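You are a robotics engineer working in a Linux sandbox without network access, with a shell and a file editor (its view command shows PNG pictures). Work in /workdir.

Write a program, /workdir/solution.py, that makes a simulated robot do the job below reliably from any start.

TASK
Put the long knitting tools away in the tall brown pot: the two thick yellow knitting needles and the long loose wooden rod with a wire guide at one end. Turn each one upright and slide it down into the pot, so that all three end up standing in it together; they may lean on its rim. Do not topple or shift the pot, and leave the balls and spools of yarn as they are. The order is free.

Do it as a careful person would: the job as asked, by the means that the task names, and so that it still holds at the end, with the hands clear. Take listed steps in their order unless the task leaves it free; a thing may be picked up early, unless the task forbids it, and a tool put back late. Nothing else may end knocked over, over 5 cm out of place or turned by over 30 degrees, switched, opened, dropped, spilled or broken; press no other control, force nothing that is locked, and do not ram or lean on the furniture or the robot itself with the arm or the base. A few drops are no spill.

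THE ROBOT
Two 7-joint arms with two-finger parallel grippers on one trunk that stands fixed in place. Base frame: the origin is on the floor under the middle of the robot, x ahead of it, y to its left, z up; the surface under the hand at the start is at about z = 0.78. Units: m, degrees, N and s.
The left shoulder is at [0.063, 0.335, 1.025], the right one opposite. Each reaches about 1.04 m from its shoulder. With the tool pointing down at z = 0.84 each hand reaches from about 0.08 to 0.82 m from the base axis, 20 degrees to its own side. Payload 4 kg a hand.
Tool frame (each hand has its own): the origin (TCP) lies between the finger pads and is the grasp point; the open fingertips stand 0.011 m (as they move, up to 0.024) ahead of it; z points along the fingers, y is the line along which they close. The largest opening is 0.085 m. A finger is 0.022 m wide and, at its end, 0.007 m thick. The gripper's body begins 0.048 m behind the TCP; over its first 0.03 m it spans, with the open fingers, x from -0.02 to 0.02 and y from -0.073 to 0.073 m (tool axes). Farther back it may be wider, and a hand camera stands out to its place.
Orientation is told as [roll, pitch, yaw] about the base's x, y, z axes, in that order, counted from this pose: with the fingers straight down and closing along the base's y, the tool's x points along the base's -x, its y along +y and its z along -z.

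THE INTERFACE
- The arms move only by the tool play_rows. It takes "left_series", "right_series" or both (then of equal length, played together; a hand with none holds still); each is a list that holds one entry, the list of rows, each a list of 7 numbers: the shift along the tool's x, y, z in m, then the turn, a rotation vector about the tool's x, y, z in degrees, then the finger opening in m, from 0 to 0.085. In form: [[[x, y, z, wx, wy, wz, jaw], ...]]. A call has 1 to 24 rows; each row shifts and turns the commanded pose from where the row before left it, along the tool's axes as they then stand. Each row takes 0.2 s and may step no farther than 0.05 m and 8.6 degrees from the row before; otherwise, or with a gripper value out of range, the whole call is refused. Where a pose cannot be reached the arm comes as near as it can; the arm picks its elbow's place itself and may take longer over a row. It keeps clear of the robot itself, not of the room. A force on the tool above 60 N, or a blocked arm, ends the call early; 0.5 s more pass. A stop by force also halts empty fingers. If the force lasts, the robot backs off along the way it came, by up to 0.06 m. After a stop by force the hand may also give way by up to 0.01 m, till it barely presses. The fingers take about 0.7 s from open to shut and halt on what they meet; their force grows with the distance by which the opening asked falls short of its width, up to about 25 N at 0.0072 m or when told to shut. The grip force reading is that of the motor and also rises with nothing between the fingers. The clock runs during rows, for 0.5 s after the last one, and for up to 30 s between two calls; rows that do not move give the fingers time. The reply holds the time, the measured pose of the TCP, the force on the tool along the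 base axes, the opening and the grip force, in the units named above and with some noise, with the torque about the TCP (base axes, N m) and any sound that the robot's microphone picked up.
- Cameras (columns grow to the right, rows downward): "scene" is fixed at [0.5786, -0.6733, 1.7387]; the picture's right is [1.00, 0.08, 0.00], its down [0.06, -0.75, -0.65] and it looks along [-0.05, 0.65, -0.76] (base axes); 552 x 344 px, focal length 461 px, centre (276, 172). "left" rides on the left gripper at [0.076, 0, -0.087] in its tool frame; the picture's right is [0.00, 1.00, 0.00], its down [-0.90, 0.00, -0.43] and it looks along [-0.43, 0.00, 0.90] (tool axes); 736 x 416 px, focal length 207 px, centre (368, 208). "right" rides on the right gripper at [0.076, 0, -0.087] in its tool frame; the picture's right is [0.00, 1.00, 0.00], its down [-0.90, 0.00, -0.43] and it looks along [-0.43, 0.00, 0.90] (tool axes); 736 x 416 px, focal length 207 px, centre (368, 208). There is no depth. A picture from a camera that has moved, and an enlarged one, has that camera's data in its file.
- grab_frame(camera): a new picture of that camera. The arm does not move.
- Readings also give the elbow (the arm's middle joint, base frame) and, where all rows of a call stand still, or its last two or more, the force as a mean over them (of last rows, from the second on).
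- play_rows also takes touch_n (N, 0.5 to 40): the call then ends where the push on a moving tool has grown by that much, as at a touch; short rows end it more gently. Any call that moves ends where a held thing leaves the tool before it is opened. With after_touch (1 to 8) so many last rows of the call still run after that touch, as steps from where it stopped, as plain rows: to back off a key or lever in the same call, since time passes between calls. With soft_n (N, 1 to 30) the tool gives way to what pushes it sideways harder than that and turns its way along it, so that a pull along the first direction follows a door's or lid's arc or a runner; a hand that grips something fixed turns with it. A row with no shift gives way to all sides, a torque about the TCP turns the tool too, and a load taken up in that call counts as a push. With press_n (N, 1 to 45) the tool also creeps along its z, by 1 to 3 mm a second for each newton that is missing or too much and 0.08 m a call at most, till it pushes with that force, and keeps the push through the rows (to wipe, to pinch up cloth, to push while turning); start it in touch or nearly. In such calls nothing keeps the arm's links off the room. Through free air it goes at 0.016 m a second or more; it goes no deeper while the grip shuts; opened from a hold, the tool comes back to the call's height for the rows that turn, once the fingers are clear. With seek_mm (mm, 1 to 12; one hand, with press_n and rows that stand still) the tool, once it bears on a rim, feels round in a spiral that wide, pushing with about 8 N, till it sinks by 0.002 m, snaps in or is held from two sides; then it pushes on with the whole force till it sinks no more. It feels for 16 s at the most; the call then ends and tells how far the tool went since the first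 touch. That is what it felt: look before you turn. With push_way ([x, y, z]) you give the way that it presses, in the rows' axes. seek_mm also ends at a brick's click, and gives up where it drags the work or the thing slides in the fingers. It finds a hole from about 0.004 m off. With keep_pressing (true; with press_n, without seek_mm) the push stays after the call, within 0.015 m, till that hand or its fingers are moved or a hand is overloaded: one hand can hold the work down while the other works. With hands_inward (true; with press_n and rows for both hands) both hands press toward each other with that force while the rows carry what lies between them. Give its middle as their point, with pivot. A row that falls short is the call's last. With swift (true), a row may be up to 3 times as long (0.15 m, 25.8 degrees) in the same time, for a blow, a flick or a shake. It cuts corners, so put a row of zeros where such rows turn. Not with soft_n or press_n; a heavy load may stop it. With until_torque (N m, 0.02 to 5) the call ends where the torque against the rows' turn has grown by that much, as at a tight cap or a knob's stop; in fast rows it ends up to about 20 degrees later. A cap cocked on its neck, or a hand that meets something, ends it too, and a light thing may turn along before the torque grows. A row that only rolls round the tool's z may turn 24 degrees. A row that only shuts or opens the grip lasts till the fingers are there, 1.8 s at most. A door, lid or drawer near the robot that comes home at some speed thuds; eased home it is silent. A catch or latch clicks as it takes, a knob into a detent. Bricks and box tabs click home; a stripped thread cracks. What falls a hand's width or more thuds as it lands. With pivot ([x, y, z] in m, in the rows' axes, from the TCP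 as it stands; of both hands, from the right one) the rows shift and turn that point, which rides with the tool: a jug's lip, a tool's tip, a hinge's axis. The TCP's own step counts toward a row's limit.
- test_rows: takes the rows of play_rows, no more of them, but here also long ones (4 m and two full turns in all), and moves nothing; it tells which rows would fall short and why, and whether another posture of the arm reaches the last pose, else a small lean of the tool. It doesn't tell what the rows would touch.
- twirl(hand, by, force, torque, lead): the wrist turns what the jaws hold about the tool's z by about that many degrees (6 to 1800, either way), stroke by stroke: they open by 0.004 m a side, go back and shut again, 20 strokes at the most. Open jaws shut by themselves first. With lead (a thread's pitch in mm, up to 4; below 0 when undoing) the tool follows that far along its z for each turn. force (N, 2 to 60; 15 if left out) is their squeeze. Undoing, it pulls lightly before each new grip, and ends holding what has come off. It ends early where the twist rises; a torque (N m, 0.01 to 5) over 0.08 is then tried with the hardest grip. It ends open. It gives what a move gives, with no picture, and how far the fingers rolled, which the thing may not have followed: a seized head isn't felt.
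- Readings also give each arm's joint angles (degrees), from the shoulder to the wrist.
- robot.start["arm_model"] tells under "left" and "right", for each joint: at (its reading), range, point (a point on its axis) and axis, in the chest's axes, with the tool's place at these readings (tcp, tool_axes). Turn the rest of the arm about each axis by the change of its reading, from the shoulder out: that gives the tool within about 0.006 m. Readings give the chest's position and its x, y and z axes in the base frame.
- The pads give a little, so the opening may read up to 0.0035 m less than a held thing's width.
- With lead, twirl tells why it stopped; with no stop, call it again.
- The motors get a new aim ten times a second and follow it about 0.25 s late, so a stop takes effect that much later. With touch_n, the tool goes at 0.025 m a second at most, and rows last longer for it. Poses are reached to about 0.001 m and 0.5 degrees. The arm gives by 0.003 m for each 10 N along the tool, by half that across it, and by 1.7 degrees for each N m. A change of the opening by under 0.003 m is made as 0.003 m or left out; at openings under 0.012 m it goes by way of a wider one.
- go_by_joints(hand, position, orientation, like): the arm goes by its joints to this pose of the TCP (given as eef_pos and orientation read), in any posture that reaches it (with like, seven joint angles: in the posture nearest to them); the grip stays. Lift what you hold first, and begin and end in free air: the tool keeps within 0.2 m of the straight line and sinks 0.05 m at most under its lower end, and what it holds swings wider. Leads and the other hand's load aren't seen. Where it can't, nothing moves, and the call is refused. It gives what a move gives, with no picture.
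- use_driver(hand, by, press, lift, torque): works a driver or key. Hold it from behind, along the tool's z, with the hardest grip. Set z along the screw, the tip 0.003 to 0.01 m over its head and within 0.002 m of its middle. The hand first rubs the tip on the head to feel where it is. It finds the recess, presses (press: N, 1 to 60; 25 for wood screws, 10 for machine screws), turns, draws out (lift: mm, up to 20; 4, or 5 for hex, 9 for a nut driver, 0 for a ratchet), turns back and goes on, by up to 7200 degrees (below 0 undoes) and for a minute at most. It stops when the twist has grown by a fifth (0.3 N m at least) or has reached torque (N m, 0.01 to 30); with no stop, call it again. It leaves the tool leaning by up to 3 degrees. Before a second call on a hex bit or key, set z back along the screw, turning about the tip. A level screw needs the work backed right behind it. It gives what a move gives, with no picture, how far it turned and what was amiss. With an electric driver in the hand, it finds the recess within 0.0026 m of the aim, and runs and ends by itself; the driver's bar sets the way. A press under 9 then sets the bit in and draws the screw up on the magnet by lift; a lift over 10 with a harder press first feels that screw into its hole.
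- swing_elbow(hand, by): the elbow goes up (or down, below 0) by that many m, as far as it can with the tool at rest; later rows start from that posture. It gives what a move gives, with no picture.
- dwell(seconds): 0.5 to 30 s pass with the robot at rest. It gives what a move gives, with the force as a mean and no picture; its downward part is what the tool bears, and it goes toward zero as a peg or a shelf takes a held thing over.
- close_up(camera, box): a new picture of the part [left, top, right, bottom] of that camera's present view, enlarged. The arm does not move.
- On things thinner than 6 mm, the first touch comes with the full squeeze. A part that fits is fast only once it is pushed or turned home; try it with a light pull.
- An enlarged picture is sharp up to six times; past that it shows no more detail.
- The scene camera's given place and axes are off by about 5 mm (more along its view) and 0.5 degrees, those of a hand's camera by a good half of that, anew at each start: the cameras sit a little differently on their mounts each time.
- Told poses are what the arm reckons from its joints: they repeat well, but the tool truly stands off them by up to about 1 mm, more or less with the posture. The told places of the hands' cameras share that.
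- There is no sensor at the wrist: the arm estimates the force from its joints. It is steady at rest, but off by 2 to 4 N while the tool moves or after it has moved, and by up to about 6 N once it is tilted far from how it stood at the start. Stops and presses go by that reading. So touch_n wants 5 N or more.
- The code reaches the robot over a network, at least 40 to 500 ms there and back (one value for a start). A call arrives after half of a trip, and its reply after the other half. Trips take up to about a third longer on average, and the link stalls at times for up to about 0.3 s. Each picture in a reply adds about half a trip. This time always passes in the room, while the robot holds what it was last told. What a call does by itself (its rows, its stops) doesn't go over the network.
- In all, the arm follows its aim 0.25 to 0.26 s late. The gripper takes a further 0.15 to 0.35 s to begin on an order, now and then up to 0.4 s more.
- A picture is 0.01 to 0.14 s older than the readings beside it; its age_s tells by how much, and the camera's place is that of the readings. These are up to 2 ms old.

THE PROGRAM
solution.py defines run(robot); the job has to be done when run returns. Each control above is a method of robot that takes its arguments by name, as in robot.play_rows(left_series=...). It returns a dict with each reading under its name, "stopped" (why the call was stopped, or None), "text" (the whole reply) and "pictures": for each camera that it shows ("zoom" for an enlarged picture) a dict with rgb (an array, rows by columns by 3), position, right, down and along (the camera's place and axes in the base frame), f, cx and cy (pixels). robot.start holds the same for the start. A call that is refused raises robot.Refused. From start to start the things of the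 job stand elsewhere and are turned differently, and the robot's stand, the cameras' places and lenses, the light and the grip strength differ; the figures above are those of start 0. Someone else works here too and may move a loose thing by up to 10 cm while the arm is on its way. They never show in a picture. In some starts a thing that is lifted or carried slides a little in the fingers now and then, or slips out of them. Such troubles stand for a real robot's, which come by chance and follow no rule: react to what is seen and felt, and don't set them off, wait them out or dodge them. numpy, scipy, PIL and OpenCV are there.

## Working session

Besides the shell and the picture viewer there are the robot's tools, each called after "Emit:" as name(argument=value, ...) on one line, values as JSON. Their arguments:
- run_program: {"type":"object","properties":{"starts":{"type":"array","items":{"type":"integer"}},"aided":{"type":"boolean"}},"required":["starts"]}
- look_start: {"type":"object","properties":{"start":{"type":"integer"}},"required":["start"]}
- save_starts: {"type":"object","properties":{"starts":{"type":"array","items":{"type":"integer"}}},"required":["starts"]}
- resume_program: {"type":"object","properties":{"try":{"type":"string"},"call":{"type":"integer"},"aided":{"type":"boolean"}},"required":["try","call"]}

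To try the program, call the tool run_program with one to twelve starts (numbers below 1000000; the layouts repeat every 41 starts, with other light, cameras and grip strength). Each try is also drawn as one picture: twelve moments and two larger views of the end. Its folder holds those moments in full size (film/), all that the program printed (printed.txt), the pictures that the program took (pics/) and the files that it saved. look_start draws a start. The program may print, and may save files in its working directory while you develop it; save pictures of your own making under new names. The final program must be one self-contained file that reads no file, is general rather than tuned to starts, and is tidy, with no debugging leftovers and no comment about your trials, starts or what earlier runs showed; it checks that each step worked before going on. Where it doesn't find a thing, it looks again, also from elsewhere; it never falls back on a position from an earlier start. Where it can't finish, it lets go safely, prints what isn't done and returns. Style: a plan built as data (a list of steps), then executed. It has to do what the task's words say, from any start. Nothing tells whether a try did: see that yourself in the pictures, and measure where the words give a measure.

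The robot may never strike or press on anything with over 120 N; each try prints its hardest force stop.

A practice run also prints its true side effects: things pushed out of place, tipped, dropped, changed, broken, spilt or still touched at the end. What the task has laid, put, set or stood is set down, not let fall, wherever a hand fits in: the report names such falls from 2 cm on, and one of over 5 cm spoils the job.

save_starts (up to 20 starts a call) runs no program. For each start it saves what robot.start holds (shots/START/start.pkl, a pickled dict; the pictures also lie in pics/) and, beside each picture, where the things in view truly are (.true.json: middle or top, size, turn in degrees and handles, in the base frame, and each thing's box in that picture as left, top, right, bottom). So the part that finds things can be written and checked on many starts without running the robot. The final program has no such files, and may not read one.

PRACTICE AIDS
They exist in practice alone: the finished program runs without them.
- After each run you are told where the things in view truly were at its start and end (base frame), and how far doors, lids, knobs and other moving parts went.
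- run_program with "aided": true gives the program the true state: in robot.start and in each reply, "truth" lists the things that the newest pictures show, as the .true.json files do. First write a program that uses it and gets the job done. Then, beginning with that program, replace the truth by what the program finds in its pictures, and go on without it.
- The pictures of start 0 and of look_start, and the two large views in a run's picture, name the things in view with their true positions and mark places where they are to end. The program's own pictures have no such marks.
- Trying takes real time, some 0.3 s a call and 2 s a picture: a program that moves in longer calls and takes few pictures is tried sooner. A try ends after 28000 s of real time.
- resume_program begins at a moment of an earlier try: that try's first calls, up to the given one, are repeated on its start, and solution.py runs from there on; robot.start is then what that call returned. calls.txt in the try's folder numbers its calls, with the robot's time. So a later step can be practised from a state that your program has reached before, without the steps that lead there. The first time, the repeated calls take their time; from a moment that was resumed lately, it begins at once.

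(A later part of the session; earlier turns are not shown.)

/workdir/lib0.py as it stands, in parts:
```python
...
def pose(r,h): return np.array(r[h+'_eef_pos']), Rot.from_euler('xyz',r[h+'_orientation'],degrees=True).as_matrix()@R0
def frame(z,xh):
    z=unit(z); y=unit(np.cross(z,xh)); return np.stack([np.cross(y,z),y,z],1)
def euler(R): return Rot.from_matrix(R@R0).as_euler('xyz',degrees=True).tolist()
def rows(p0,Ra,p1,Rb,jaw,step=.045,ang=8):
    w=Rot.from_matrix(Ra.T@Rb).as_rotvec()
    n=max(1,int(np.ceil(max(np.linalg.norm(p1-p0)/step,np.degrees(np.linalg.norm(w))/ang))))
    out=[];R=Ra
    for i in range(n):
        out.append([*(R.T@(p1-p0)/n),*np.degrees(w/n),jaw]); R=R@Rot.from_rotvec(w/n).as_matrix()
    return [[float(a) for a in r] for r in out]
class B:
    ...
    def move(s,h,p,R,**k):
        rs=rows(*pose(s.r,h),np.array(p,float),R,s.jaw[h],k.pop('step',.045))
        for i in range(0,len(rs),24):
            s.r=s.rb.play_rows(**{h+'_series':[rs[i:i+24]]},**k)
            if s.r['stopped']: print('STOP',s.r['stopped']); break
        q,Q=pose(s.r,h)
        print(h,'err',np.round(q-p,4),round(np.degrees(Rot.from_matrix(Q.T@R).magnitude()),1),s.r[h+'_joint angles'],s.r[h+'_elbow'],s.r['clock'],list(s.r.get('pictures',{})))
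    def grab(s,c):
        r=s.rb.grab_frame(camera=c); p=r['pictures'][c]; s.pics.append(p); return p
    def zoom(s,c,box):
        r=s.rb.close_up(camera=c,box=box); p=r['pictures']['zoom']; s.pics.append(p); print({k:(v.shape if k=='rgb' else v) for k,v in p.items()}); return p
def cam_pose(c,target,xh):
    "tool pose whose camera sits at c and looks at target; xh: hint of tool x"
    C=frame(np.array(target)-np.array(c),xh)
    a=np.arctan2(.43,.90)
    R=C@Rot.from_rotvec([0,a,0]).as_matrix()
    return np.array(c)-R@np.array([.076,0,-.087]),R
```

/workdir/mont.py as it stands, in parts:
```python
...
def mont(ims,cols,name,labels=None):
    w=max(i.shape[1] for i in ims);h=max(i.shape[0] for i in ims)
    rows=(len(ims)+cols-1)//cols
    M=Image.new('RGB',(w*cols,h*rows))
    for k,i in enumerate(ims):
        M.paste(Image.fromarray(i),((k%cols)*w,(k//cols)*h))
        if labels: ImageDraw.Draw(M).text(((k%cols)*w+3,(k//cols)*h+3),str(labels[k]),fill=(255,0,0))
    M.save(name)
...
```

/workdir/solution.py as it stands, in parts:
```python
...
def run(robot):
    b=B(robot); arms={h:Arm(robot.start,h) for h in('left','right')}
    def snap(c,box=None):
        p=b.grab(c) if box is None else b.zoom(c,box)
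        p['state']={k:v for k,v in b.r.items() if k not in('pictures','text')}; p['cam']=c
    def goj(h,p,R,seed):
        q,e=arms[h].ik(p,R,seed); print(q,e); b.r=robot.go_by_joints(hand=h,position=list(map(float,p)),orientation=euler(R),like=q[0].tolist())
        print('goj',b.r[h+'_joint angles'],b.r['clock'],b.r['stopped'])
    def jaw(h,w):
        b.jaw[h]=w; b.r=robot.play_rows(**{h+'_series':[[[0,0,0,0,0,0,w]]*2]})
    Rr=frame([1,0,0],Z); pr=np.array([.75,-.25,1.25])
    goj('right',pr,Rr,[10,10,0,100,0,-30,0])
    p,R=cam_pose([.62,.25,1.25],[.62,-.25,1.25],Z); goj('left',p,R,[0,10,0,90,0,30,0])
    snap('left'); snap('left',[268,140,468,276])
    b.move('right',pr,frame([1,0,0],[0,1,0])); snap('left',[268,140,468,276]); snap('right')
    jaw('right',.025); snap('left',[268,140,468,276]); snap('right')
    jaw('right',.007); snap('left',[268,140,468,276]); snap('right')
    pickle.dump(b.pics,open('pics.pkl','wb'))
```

```bash
cd /workdir; python3 - <<'E'
s=open('solution.py').read()
s=s.replace("""print(q,e); b.r=robot.go_by_joints(hand=h,position=list(map(float,p)),orientation=euler(R),like=q[0].tolist())
        print('goj',b.r[h+'_joint angles'],b.r['clock'],b.r['stopped'])""","""print(q,e); q0=np.array(b.r[h+'_joint angles']); n=int(np.abs(q[0]-q0).max()/45)+1
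        for i in range(1,n+1):
            qq=q0+(q[0]-q0)*i/n; t,Q,_,_=arms[h].fk(qq)
            b.r=robot.go_by_joints(hand=h,position=t[0].tolist(),orientation=euler(Q[0]),like=qq.tolist())
            print('goj',qq,t,b.r[h+'_joint angles'],b.r[h+'_eef_pos'],b.r['clock'],b.r['stopped'])""")
s=s.replace("[0,10,0,90,0,30,0])","[30,10,0,80,-30,70,100])")
open('solution.py','w').write(s)
E
```

```text
(no output)
```

Emit:
run_program(starts=[0], aided=true)

```text
start 0: the program crashed; ended at 17 s after 7 calls; force stops 0; side effects: none; picture: runs/006_start0/film.png
truly, at the start (base frame, m): thick knitting needle middle [0.864, 0.018, 0.862], turned 137.0 degrees; needle pot middle [0.44, -0.16, 0.88], turned -90.0 degrees; thick knitting needle middle [0.837, -0.003, 0.844], turned -48.0 degrees; thread-guide mast middle [0.326, 0.084, 0.785], turned -65.0 degrees
truly, at the end (base frame, m): thick knitting needle middle [0.864, 0.018, 0.862], turned 137.0 degrees; needle pot middle [0.44, -0.16, 0.88], turned -90.0 degrees; thick knitting needle middle [0.837, -0.003, 0.844], turned -48.0 degrees; thread-guide mast middle [0.326, 0.084, 0.785], turned -65.0 degrees; ball of ladder ribbon middle [0.613, 0.104, 0.833], turned 75.0 degrees; roll of cotton twine middle [0.686, -0.013, 0.836], turned 79.0 degrees; ball of ladder ribbon middle [0.693, 0.073, 0.832], turned 80.0 degrees
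[[ 15.542  17.635   4.959 106.374 -18.974 -35.161  14.181]] [0.]
goj [ 26.911   6.509   1.69   80.069  -5.119  70.635 115.82 ] [[ 0.484 -0.1    1.177]] [28.4, 6.5, 3.5, 80.2, -5.4, 70.6, 116.1] [0.484, -0.0994, 1.1769] 2.7 None
goj [23.121 10.217  2.78  88.837 -9.737 35.37  81.94 ] [[ 0.617 -0.088  1.175]] [23.7, 10.2, 3.4, 88.8, -9.6, 35.5, 81.8] [0.6176, -0.0881, 1.1752] 5.5 None
goj [ 19.332  13.926   3.869  97.606 -14.356   0.104  48.061] [[ 0.716 -0.143  1.204]] [18.8, 14.0, 3.3, 97.6, -19.2, 0.1, 52.9] [0.7161, -0.1426, 1.2032] 8.2 None
solution.py:19: UserWarning: Gimbal lock detected. Setting third angle to zero since it is not possible to uniquely determine all angles.
  goj('right',pr,Rr,[10,10,0,100,0,-30,0])
goj [ 15.542  17.635   4.959 106.374 -18.974 -35.161  14.181] [[ 0.75 -0.25  1.25]] [15.1, 17.7, 4.4, 106.4, -18.9, -35.3, 14.3] [0.7503, -0.25, 1.2499] 11.0 None
[[ -10.889   51.218   -3.388   79.269 -102.834  110.931  125.884]] [0.]
goj [ 17.837  23.206  -4.329  70.756 -33.745 106.577 137.428] [[0.346 0.04  1.156]] [18.5, 23.2, -3.4, 70.7, -33.9, 106.8, 137.8] [0.3466, 0.0409, 1.1558] 13.8 None
goj [  3.474  37.212  -3.858  75.013 -68.289 108.754 131.656] [[0.439 0.018 1.19 ]] [2.3, 37.3, -5.9, 75.0, -67.5, 107.9, 131.3] [0.4388, 0.0178, 1.1909] 16.6 None
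Traceback (most recent call last):
  File "solution.py", line 20, in run
    p,R=cam_pose([.62,.25,1.25],[.62,-.25,1.25],Z); goj('left',p,R,[30,10,0,80,-30,70,100])
                                                    ~~~^^^^^^^^^^^^^^^^^^^^^^^^^^^^^^^^^^^^
  File "solution.py", line 14, in goj
    b.r=robot.go_by_joints(hand=h,position=t[0].tolist(),orientation=euler(Q[0]),like=qq.tolist())
        ~~~~~~~~~~~~~~~~~~^^^^^^^^^^^^^^^^^^^^^^^^^^^^^^^^^^^^^^^^^^^^^^^^^^^^^^^^^^^^^^^^^^^^^^^^
Refused: it found no way there; nothing moved
```

```bash
cd /workdir; cat > solution.py <<'E'
import sys; sys.path.insert(0,'/workdir')
from lib0 import *; from kin0 import *
np.set_printoptions(precision=3,suppress=True,linewidth=200)
Z=np.array([0,0,1.])
def run(robot):
    b=B(robot); arms={h:Arm(robot.start,h) for h in('left','right')}
    def snap(c,box=None):
        p=b.grab(c) if box is None else b.zoom(c,box)
        p['state']={k:v for k,v in b.r.items() if k not in('pictures','text')}; p['cam']=c
    def goq(h,qq):
        t,Q,_,_=arms[h].fk(np.array(qq,float))
        try:
            b.r=robot.go_by_joints(hand=h,position=t[0].tolist(),orientation=euler(Q[0]),like=list(map(float,qq)))
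            print('goj',qq,t,b.r[h+'_joint angles'],b.r['clock'],b.r['stopped'])
        except robot.Refused as e:
            print('REF',qq,t,e, robot.test_rows(**{h+'_series':[rows(*pose(b.r,h),t[0],Q[0],.085)]})['text'])
    def jaw(h,w):
        b.jaw[h]=w; b.r=robot.play_rows(**{h+'_series':[[[0,0,0,0,0,0,w]]*2]})
    for q in [[-10.9,51.2,-3.4,79.3,-102.8,110.9,125.9],[-10.9,51.2,-3.4,79.3,-102.8,100,125.9],[-10.9,41.2,-3.4,79.3,-102.8,100,125.9],[-10.9,41.2,-3.4,79.3,-102.8,114,125.9],[-10.9,41.2,-3.4,79.3,-102.8,100,172],[-10.9,51.2,-3.4,79.3,-102.8,100,125.9]]:
        goq('left',q)
    Rr=frame([1,0,0],Z); pr=np.array([.75,-.25,1.25])
    p,R=cam_pose([.62,.25,1.25],[.62,-.25,1.25],Z); b.move('left',p,R)
    snap('left'); snap('left',[268,140,468,276])
    b.move('right',pr,frame([1,0,0],[0,1,0])); snap('left',[268,140,468,276]); snap('right')
    jaw('right',.025); snap('left',[268,140,468,276]); snap('right')
    jaw('right',.007); snap('left',[268,140,468,276]); snap('right')
    pickle.dump(b.pics,open('pics.pkl','wb'))
E
```

```text
(no output)
```

Emit:
resume_program(try="006_start0", call=6)

```text
start 0: the program ran to its end; ended at 43 s after 20 calls; force stops 0; side effects: none; picture: runs/007_start0/film.png
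truly, at the start (base frame, m): thick knitting needle middle [0.864, 0.018, 0.862], turned 137.0 degrees; needle pot middle [0.44, -0.16, 0.88], turned -90.0 degrees; thick knitting needle middle [0.837, -0.003, 0.844], turned -48.0 degrees; thread-guide mast middle [0.326, 0.084, 0.785], turned -65.0 degrees
truly, at the end (base frame, m): thick knitting needle middle [0.864, 0.018, 0.862], turned 137.0 degrees; needle pot middle [0.44, -0.16, 0.88], turned -90.0 degrees; thick knitting needle middle [0.837, -0.003, 0.844], turned -48.0 degrees; thread-guide mast middle [0.326, 0.084, 0.785], turned -65.0 degrees; wrapped ball of striped viscose middle [0.706, 0.164, 0.835], turned 73.0 degrees; spool of waxed cord middle [0.645, 0.206, 0.815], turned 153.0 degrees; roll of cotton twine middle [0.686, -0.013, 0.836], turned 79.0 degrees; ball of ladder ribbon middle [0.772, 0.059, 0.837], turned 92.0 degrees; spool of braided cord middle [0.758, 0.269, 0.826], turned 97.0 degrees; ball of ladder ribbon middle [0.844, 0.064, 0.837], turned 91.0 degrees
REF [-10.9, 51.2, -3.4, 79.3, -102.8, 110.9, 125.9] [[0.62  0.139 1.219]] it found no way there; nothing moved every row is in reach
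REF [-10.9, 51.2, -3.4, 79.3, -102.8, 100, 125.9] [[0.667 0.129 1.185]] it found no way there; nothing moved every row is in reach
goj [-10.9, 41.2, -3.4, 79.3, -102.8, 100, 125.9] [[0.632 0.122 1.28 ]] [-12.2, 41.3, -5.7, 79.4, -101.7, 98.9, 126.2] 20.7 None
goj [-10.9, 41.2, -3.4, 79.3, -102.8, 114, 125.9] [[0.564 0.135 1.311]] [-12.1, 41.1, -5.3, 79.5, -101.7, 113.0, 126.0] 22.4 None
goj [-10.9, 41.2, -3.4, 79.3, -102.8, 100, 172] [[0.632 0.122 1.28 ]] [-11.1, 41.2, -3.7, 79.4, -102.8, 99.9, 172.2] 25.7 None
goj [-10.9, 51.2, -3.4, 79.3, -102.8, 100, 125.9] [[0.667 0.129 1.185]] [-12.0, 51.4, -5.4, 79.0, -101.6, 98.9, 125.9] 29.1 None
left err [-0.    -0.001  0.001] 0.2 [-16.7, 52.1, -14.4, 78.9, -96.4, 104.6, 126.9] [0.3761, 0.4299, 1.2851] 31.0 []
{'position': array([0.62 , 0.248, 1.252]), 'right': array([-1.   ,  0.002, -0.003]), 'down': array([ 0.003,  0.002, -1.   ]), 'along': array([-0.002, -1.   , -0.002]), 'f': 633.9, 'cx': 368.0, 'cy': 208.0, 'age_s': 0.055, 'rgb': (416, 736, 3)}
right err [-0.001  0.     0.   ] 0.3 [34.6, 18.6, 29.9, 107.0, -10.8, -32.5, 90.0] [0.1759, -0.2568, 1.4231] 35.5 []
{'position': array([0.62 , 0.248, 1.252]), 'right': array([-1.   ,  0.002, -0.003]), 'down': array([ 0.003,  0.002, -1.   ]), 'along': array([-0.002, -1.   , -0.002]), 'f': 633.9, 'cx': 368.0, 'cy': 208.0, 'age_s': 0.043, 'rgb': (416, 736, 3)}
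{'position': array([0.62 , 0.248, 1.252]), 'right': array([-1.   ,  0.002, -0.003]), 'down': array([ 0.003,  0.002, -1.   ]), 'along': array([-0.002, -1.   , -0.002]), 'f': 633.9, 'cx': 368.0, 'cy': 208.0, 'age_s': 0.037, 'rgb': (416, 736, 3)}
{'position': array([0.62 , 0.248, 1.252]), 'right': array([-1.   ,  0.002, -0.003]), 'down': array([ 0.003,  0.002, -1.   ]), 'along': array([-0.002, -1.   , -0.002]), 'f': 633.9, 'cx': 368.0, 'cy': 208.0, 'age_s': 0.039, 'rgb': (416, 736, 3)}
```

```bash
cd /workdir; cat > t2.py <<'E'
import pickle,cv2
from lib0 import *; from mont import mont
P=pickle.load(open('runs/007_start0/pics.pkl','rb')); out=[]
for k,ax in [(1,0),(2,1),(4,1),(6,1)]:
    p=P[k]; t,R=pose(p['state'],'right')
    zz,xx=np.meshgrid(np.arange(-.30,.05,.0005),np.arange(.12,-.12,-.0005))
    X=t+zz[...,None]*R[:,2]+xx[...,None]*R[:,ax]-p['position']
    d=X@p['along']; u=p['cx']+p['f']*(X@p['right'])/d; v=p['cy']+p['f']*(X@p['down'])/d
    im=cv2.remap(p['rgb'],u.astype('f'),v.astype('f'),1); im=(255*(im/255)**.6).astype('uint8')
    for z in range(-30,6,2): cv2.line(im,(600+z*20,0),(600+z*20,480),(255,0,0) if z%10==0 else (0,200,0),1)
    for x in range(-12,13,2): cv2.line(im,(0,240+x*20),(700,240+x*20),(255,0,0) if x%10==0 else (0,200,0),1)
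    out.append(im)
mont(out,2,'v/a.png')
E
python3 t2.py
```

```text
(no output)
```

View /workdir/v/a.png

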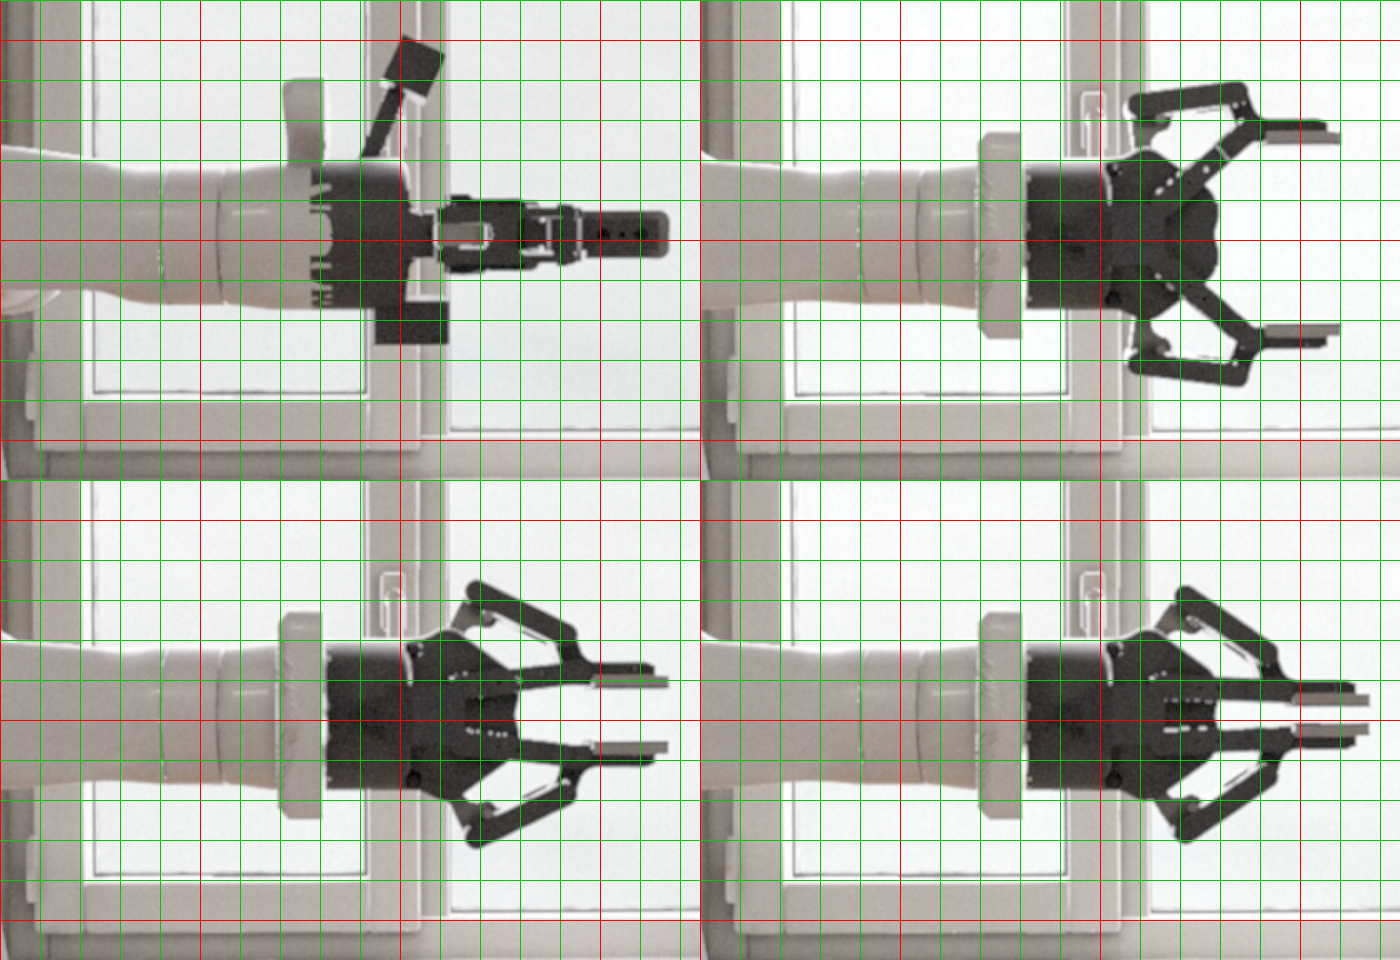

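Emit:
run_program(starts=[0], aided=true)

```text
start 0: the program ran to its end; ended at 63 s after 36 calls; force stops 0; side effects: none; picture: runs/008_start0/film.png
truly, at the start (base frame, m): thick knitting needle middle [0.864, 0.018, 0.862], turned 137.0 degrees; needle pot middle [0.44, -0.16, 0.88], turned -90.0 degrees; thick knitting needle middle [0.837, -0.003, 0.844], turned -48.0 degrees; thread-guide mast middle [0.326, 0.084, 0.785], turned -65.0 degrees
truly, at the end (base frame, m): thick knitting needle middle [0.864, 0.018, 0.862], turned 137.0 degrees; needle pot middle [0.44, -0.16, 0.88], turned -90.0 degrees; thick knitting needle middle [0.837, -0.003, 0.844], turned -48.0 degrees; thread-guide mast middle [0.326, 0.084, 0.785], turned -65.0 degrees; ball of ladder ribbon middle [0.613, 0.104, 0.833], turned 75.0 degrees; spool of waxed cord middle [0.645, 0.206, 0.815], turned 153.0 degrees; roll of cotton twine middle [0.686, -0.013, 0.836], turned 79.0 degrees; ball of ladder ribbon middle [0.693, 0.073, 0.832], turned 80.0 degrees
truly, parts that move: kitchen scale tare button slides from 0 (shut) to 2 (open) mm: -0 at the start, -0 to -0 on the way, -0 at the end
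start left 0.0 [ 32.2   9.1  -4.8  66.5   0.8 104.4 143.2] [0.283 0.111 1.296]
start right 0.0 [ 30.7   2.8   0.6  71.3  -0.5 105.9 149.7] [ 0.261 -0.165  1.309]
over left 7.9 [  7.8   4.2  18.4  86.7 -37.2  84.3  53.4] [0.5   0.219 1.3  ]
over left 12.5 [ 15.   22.9  17.5  80.4 -42.9  51.8  29.1] [0.701 0.199 1.22 ]
over right 21.2 [  9.8   4.   20.5  86.8 -37.3  84.2  53.9] [ 0.499 -0.219  1.301]
over right 25.8 [ 18.1  23.2  22.5  80.6 -45.8  53.2  30.9] [ 0.699 -0.2    1.22 ]
obs left 36.5 [ 17.4   1.4  21.8  96.9 -59.4  84.3 -84.5] [0.4   0.2   1.219]
needle right 40.8 [ 21.1  35.2  11.3  72.8 -46.   40.1  58.3] [ 0.733 -0.039  1.171]
needle right 42.9 [ 11.3  43.8  10.9  56.3 -45.8  51.4  59.6] [ 0.804 -0.109  1.17 ]
needle right 44.8 [ 15.7  39.1  10.3  65.6 -45.3  45.1  59.2] [ 0.768 -0.074  1.17 ]
rod right 58.1 [ 84.   21.8  21.5  88.5  -1.1  63.5 -39. ] [0.324 0.138 1.107]
rod right 60.3 [ 75.5  13.5  22.5  99.8  -0.6  59.  -28.3] [0.368 0.048 1.108]
rod right 62.0 [ 79.2  17.3  20.7  94.6  -0.4  61.1 -34.7] [0.346 0.092 1.108]
```

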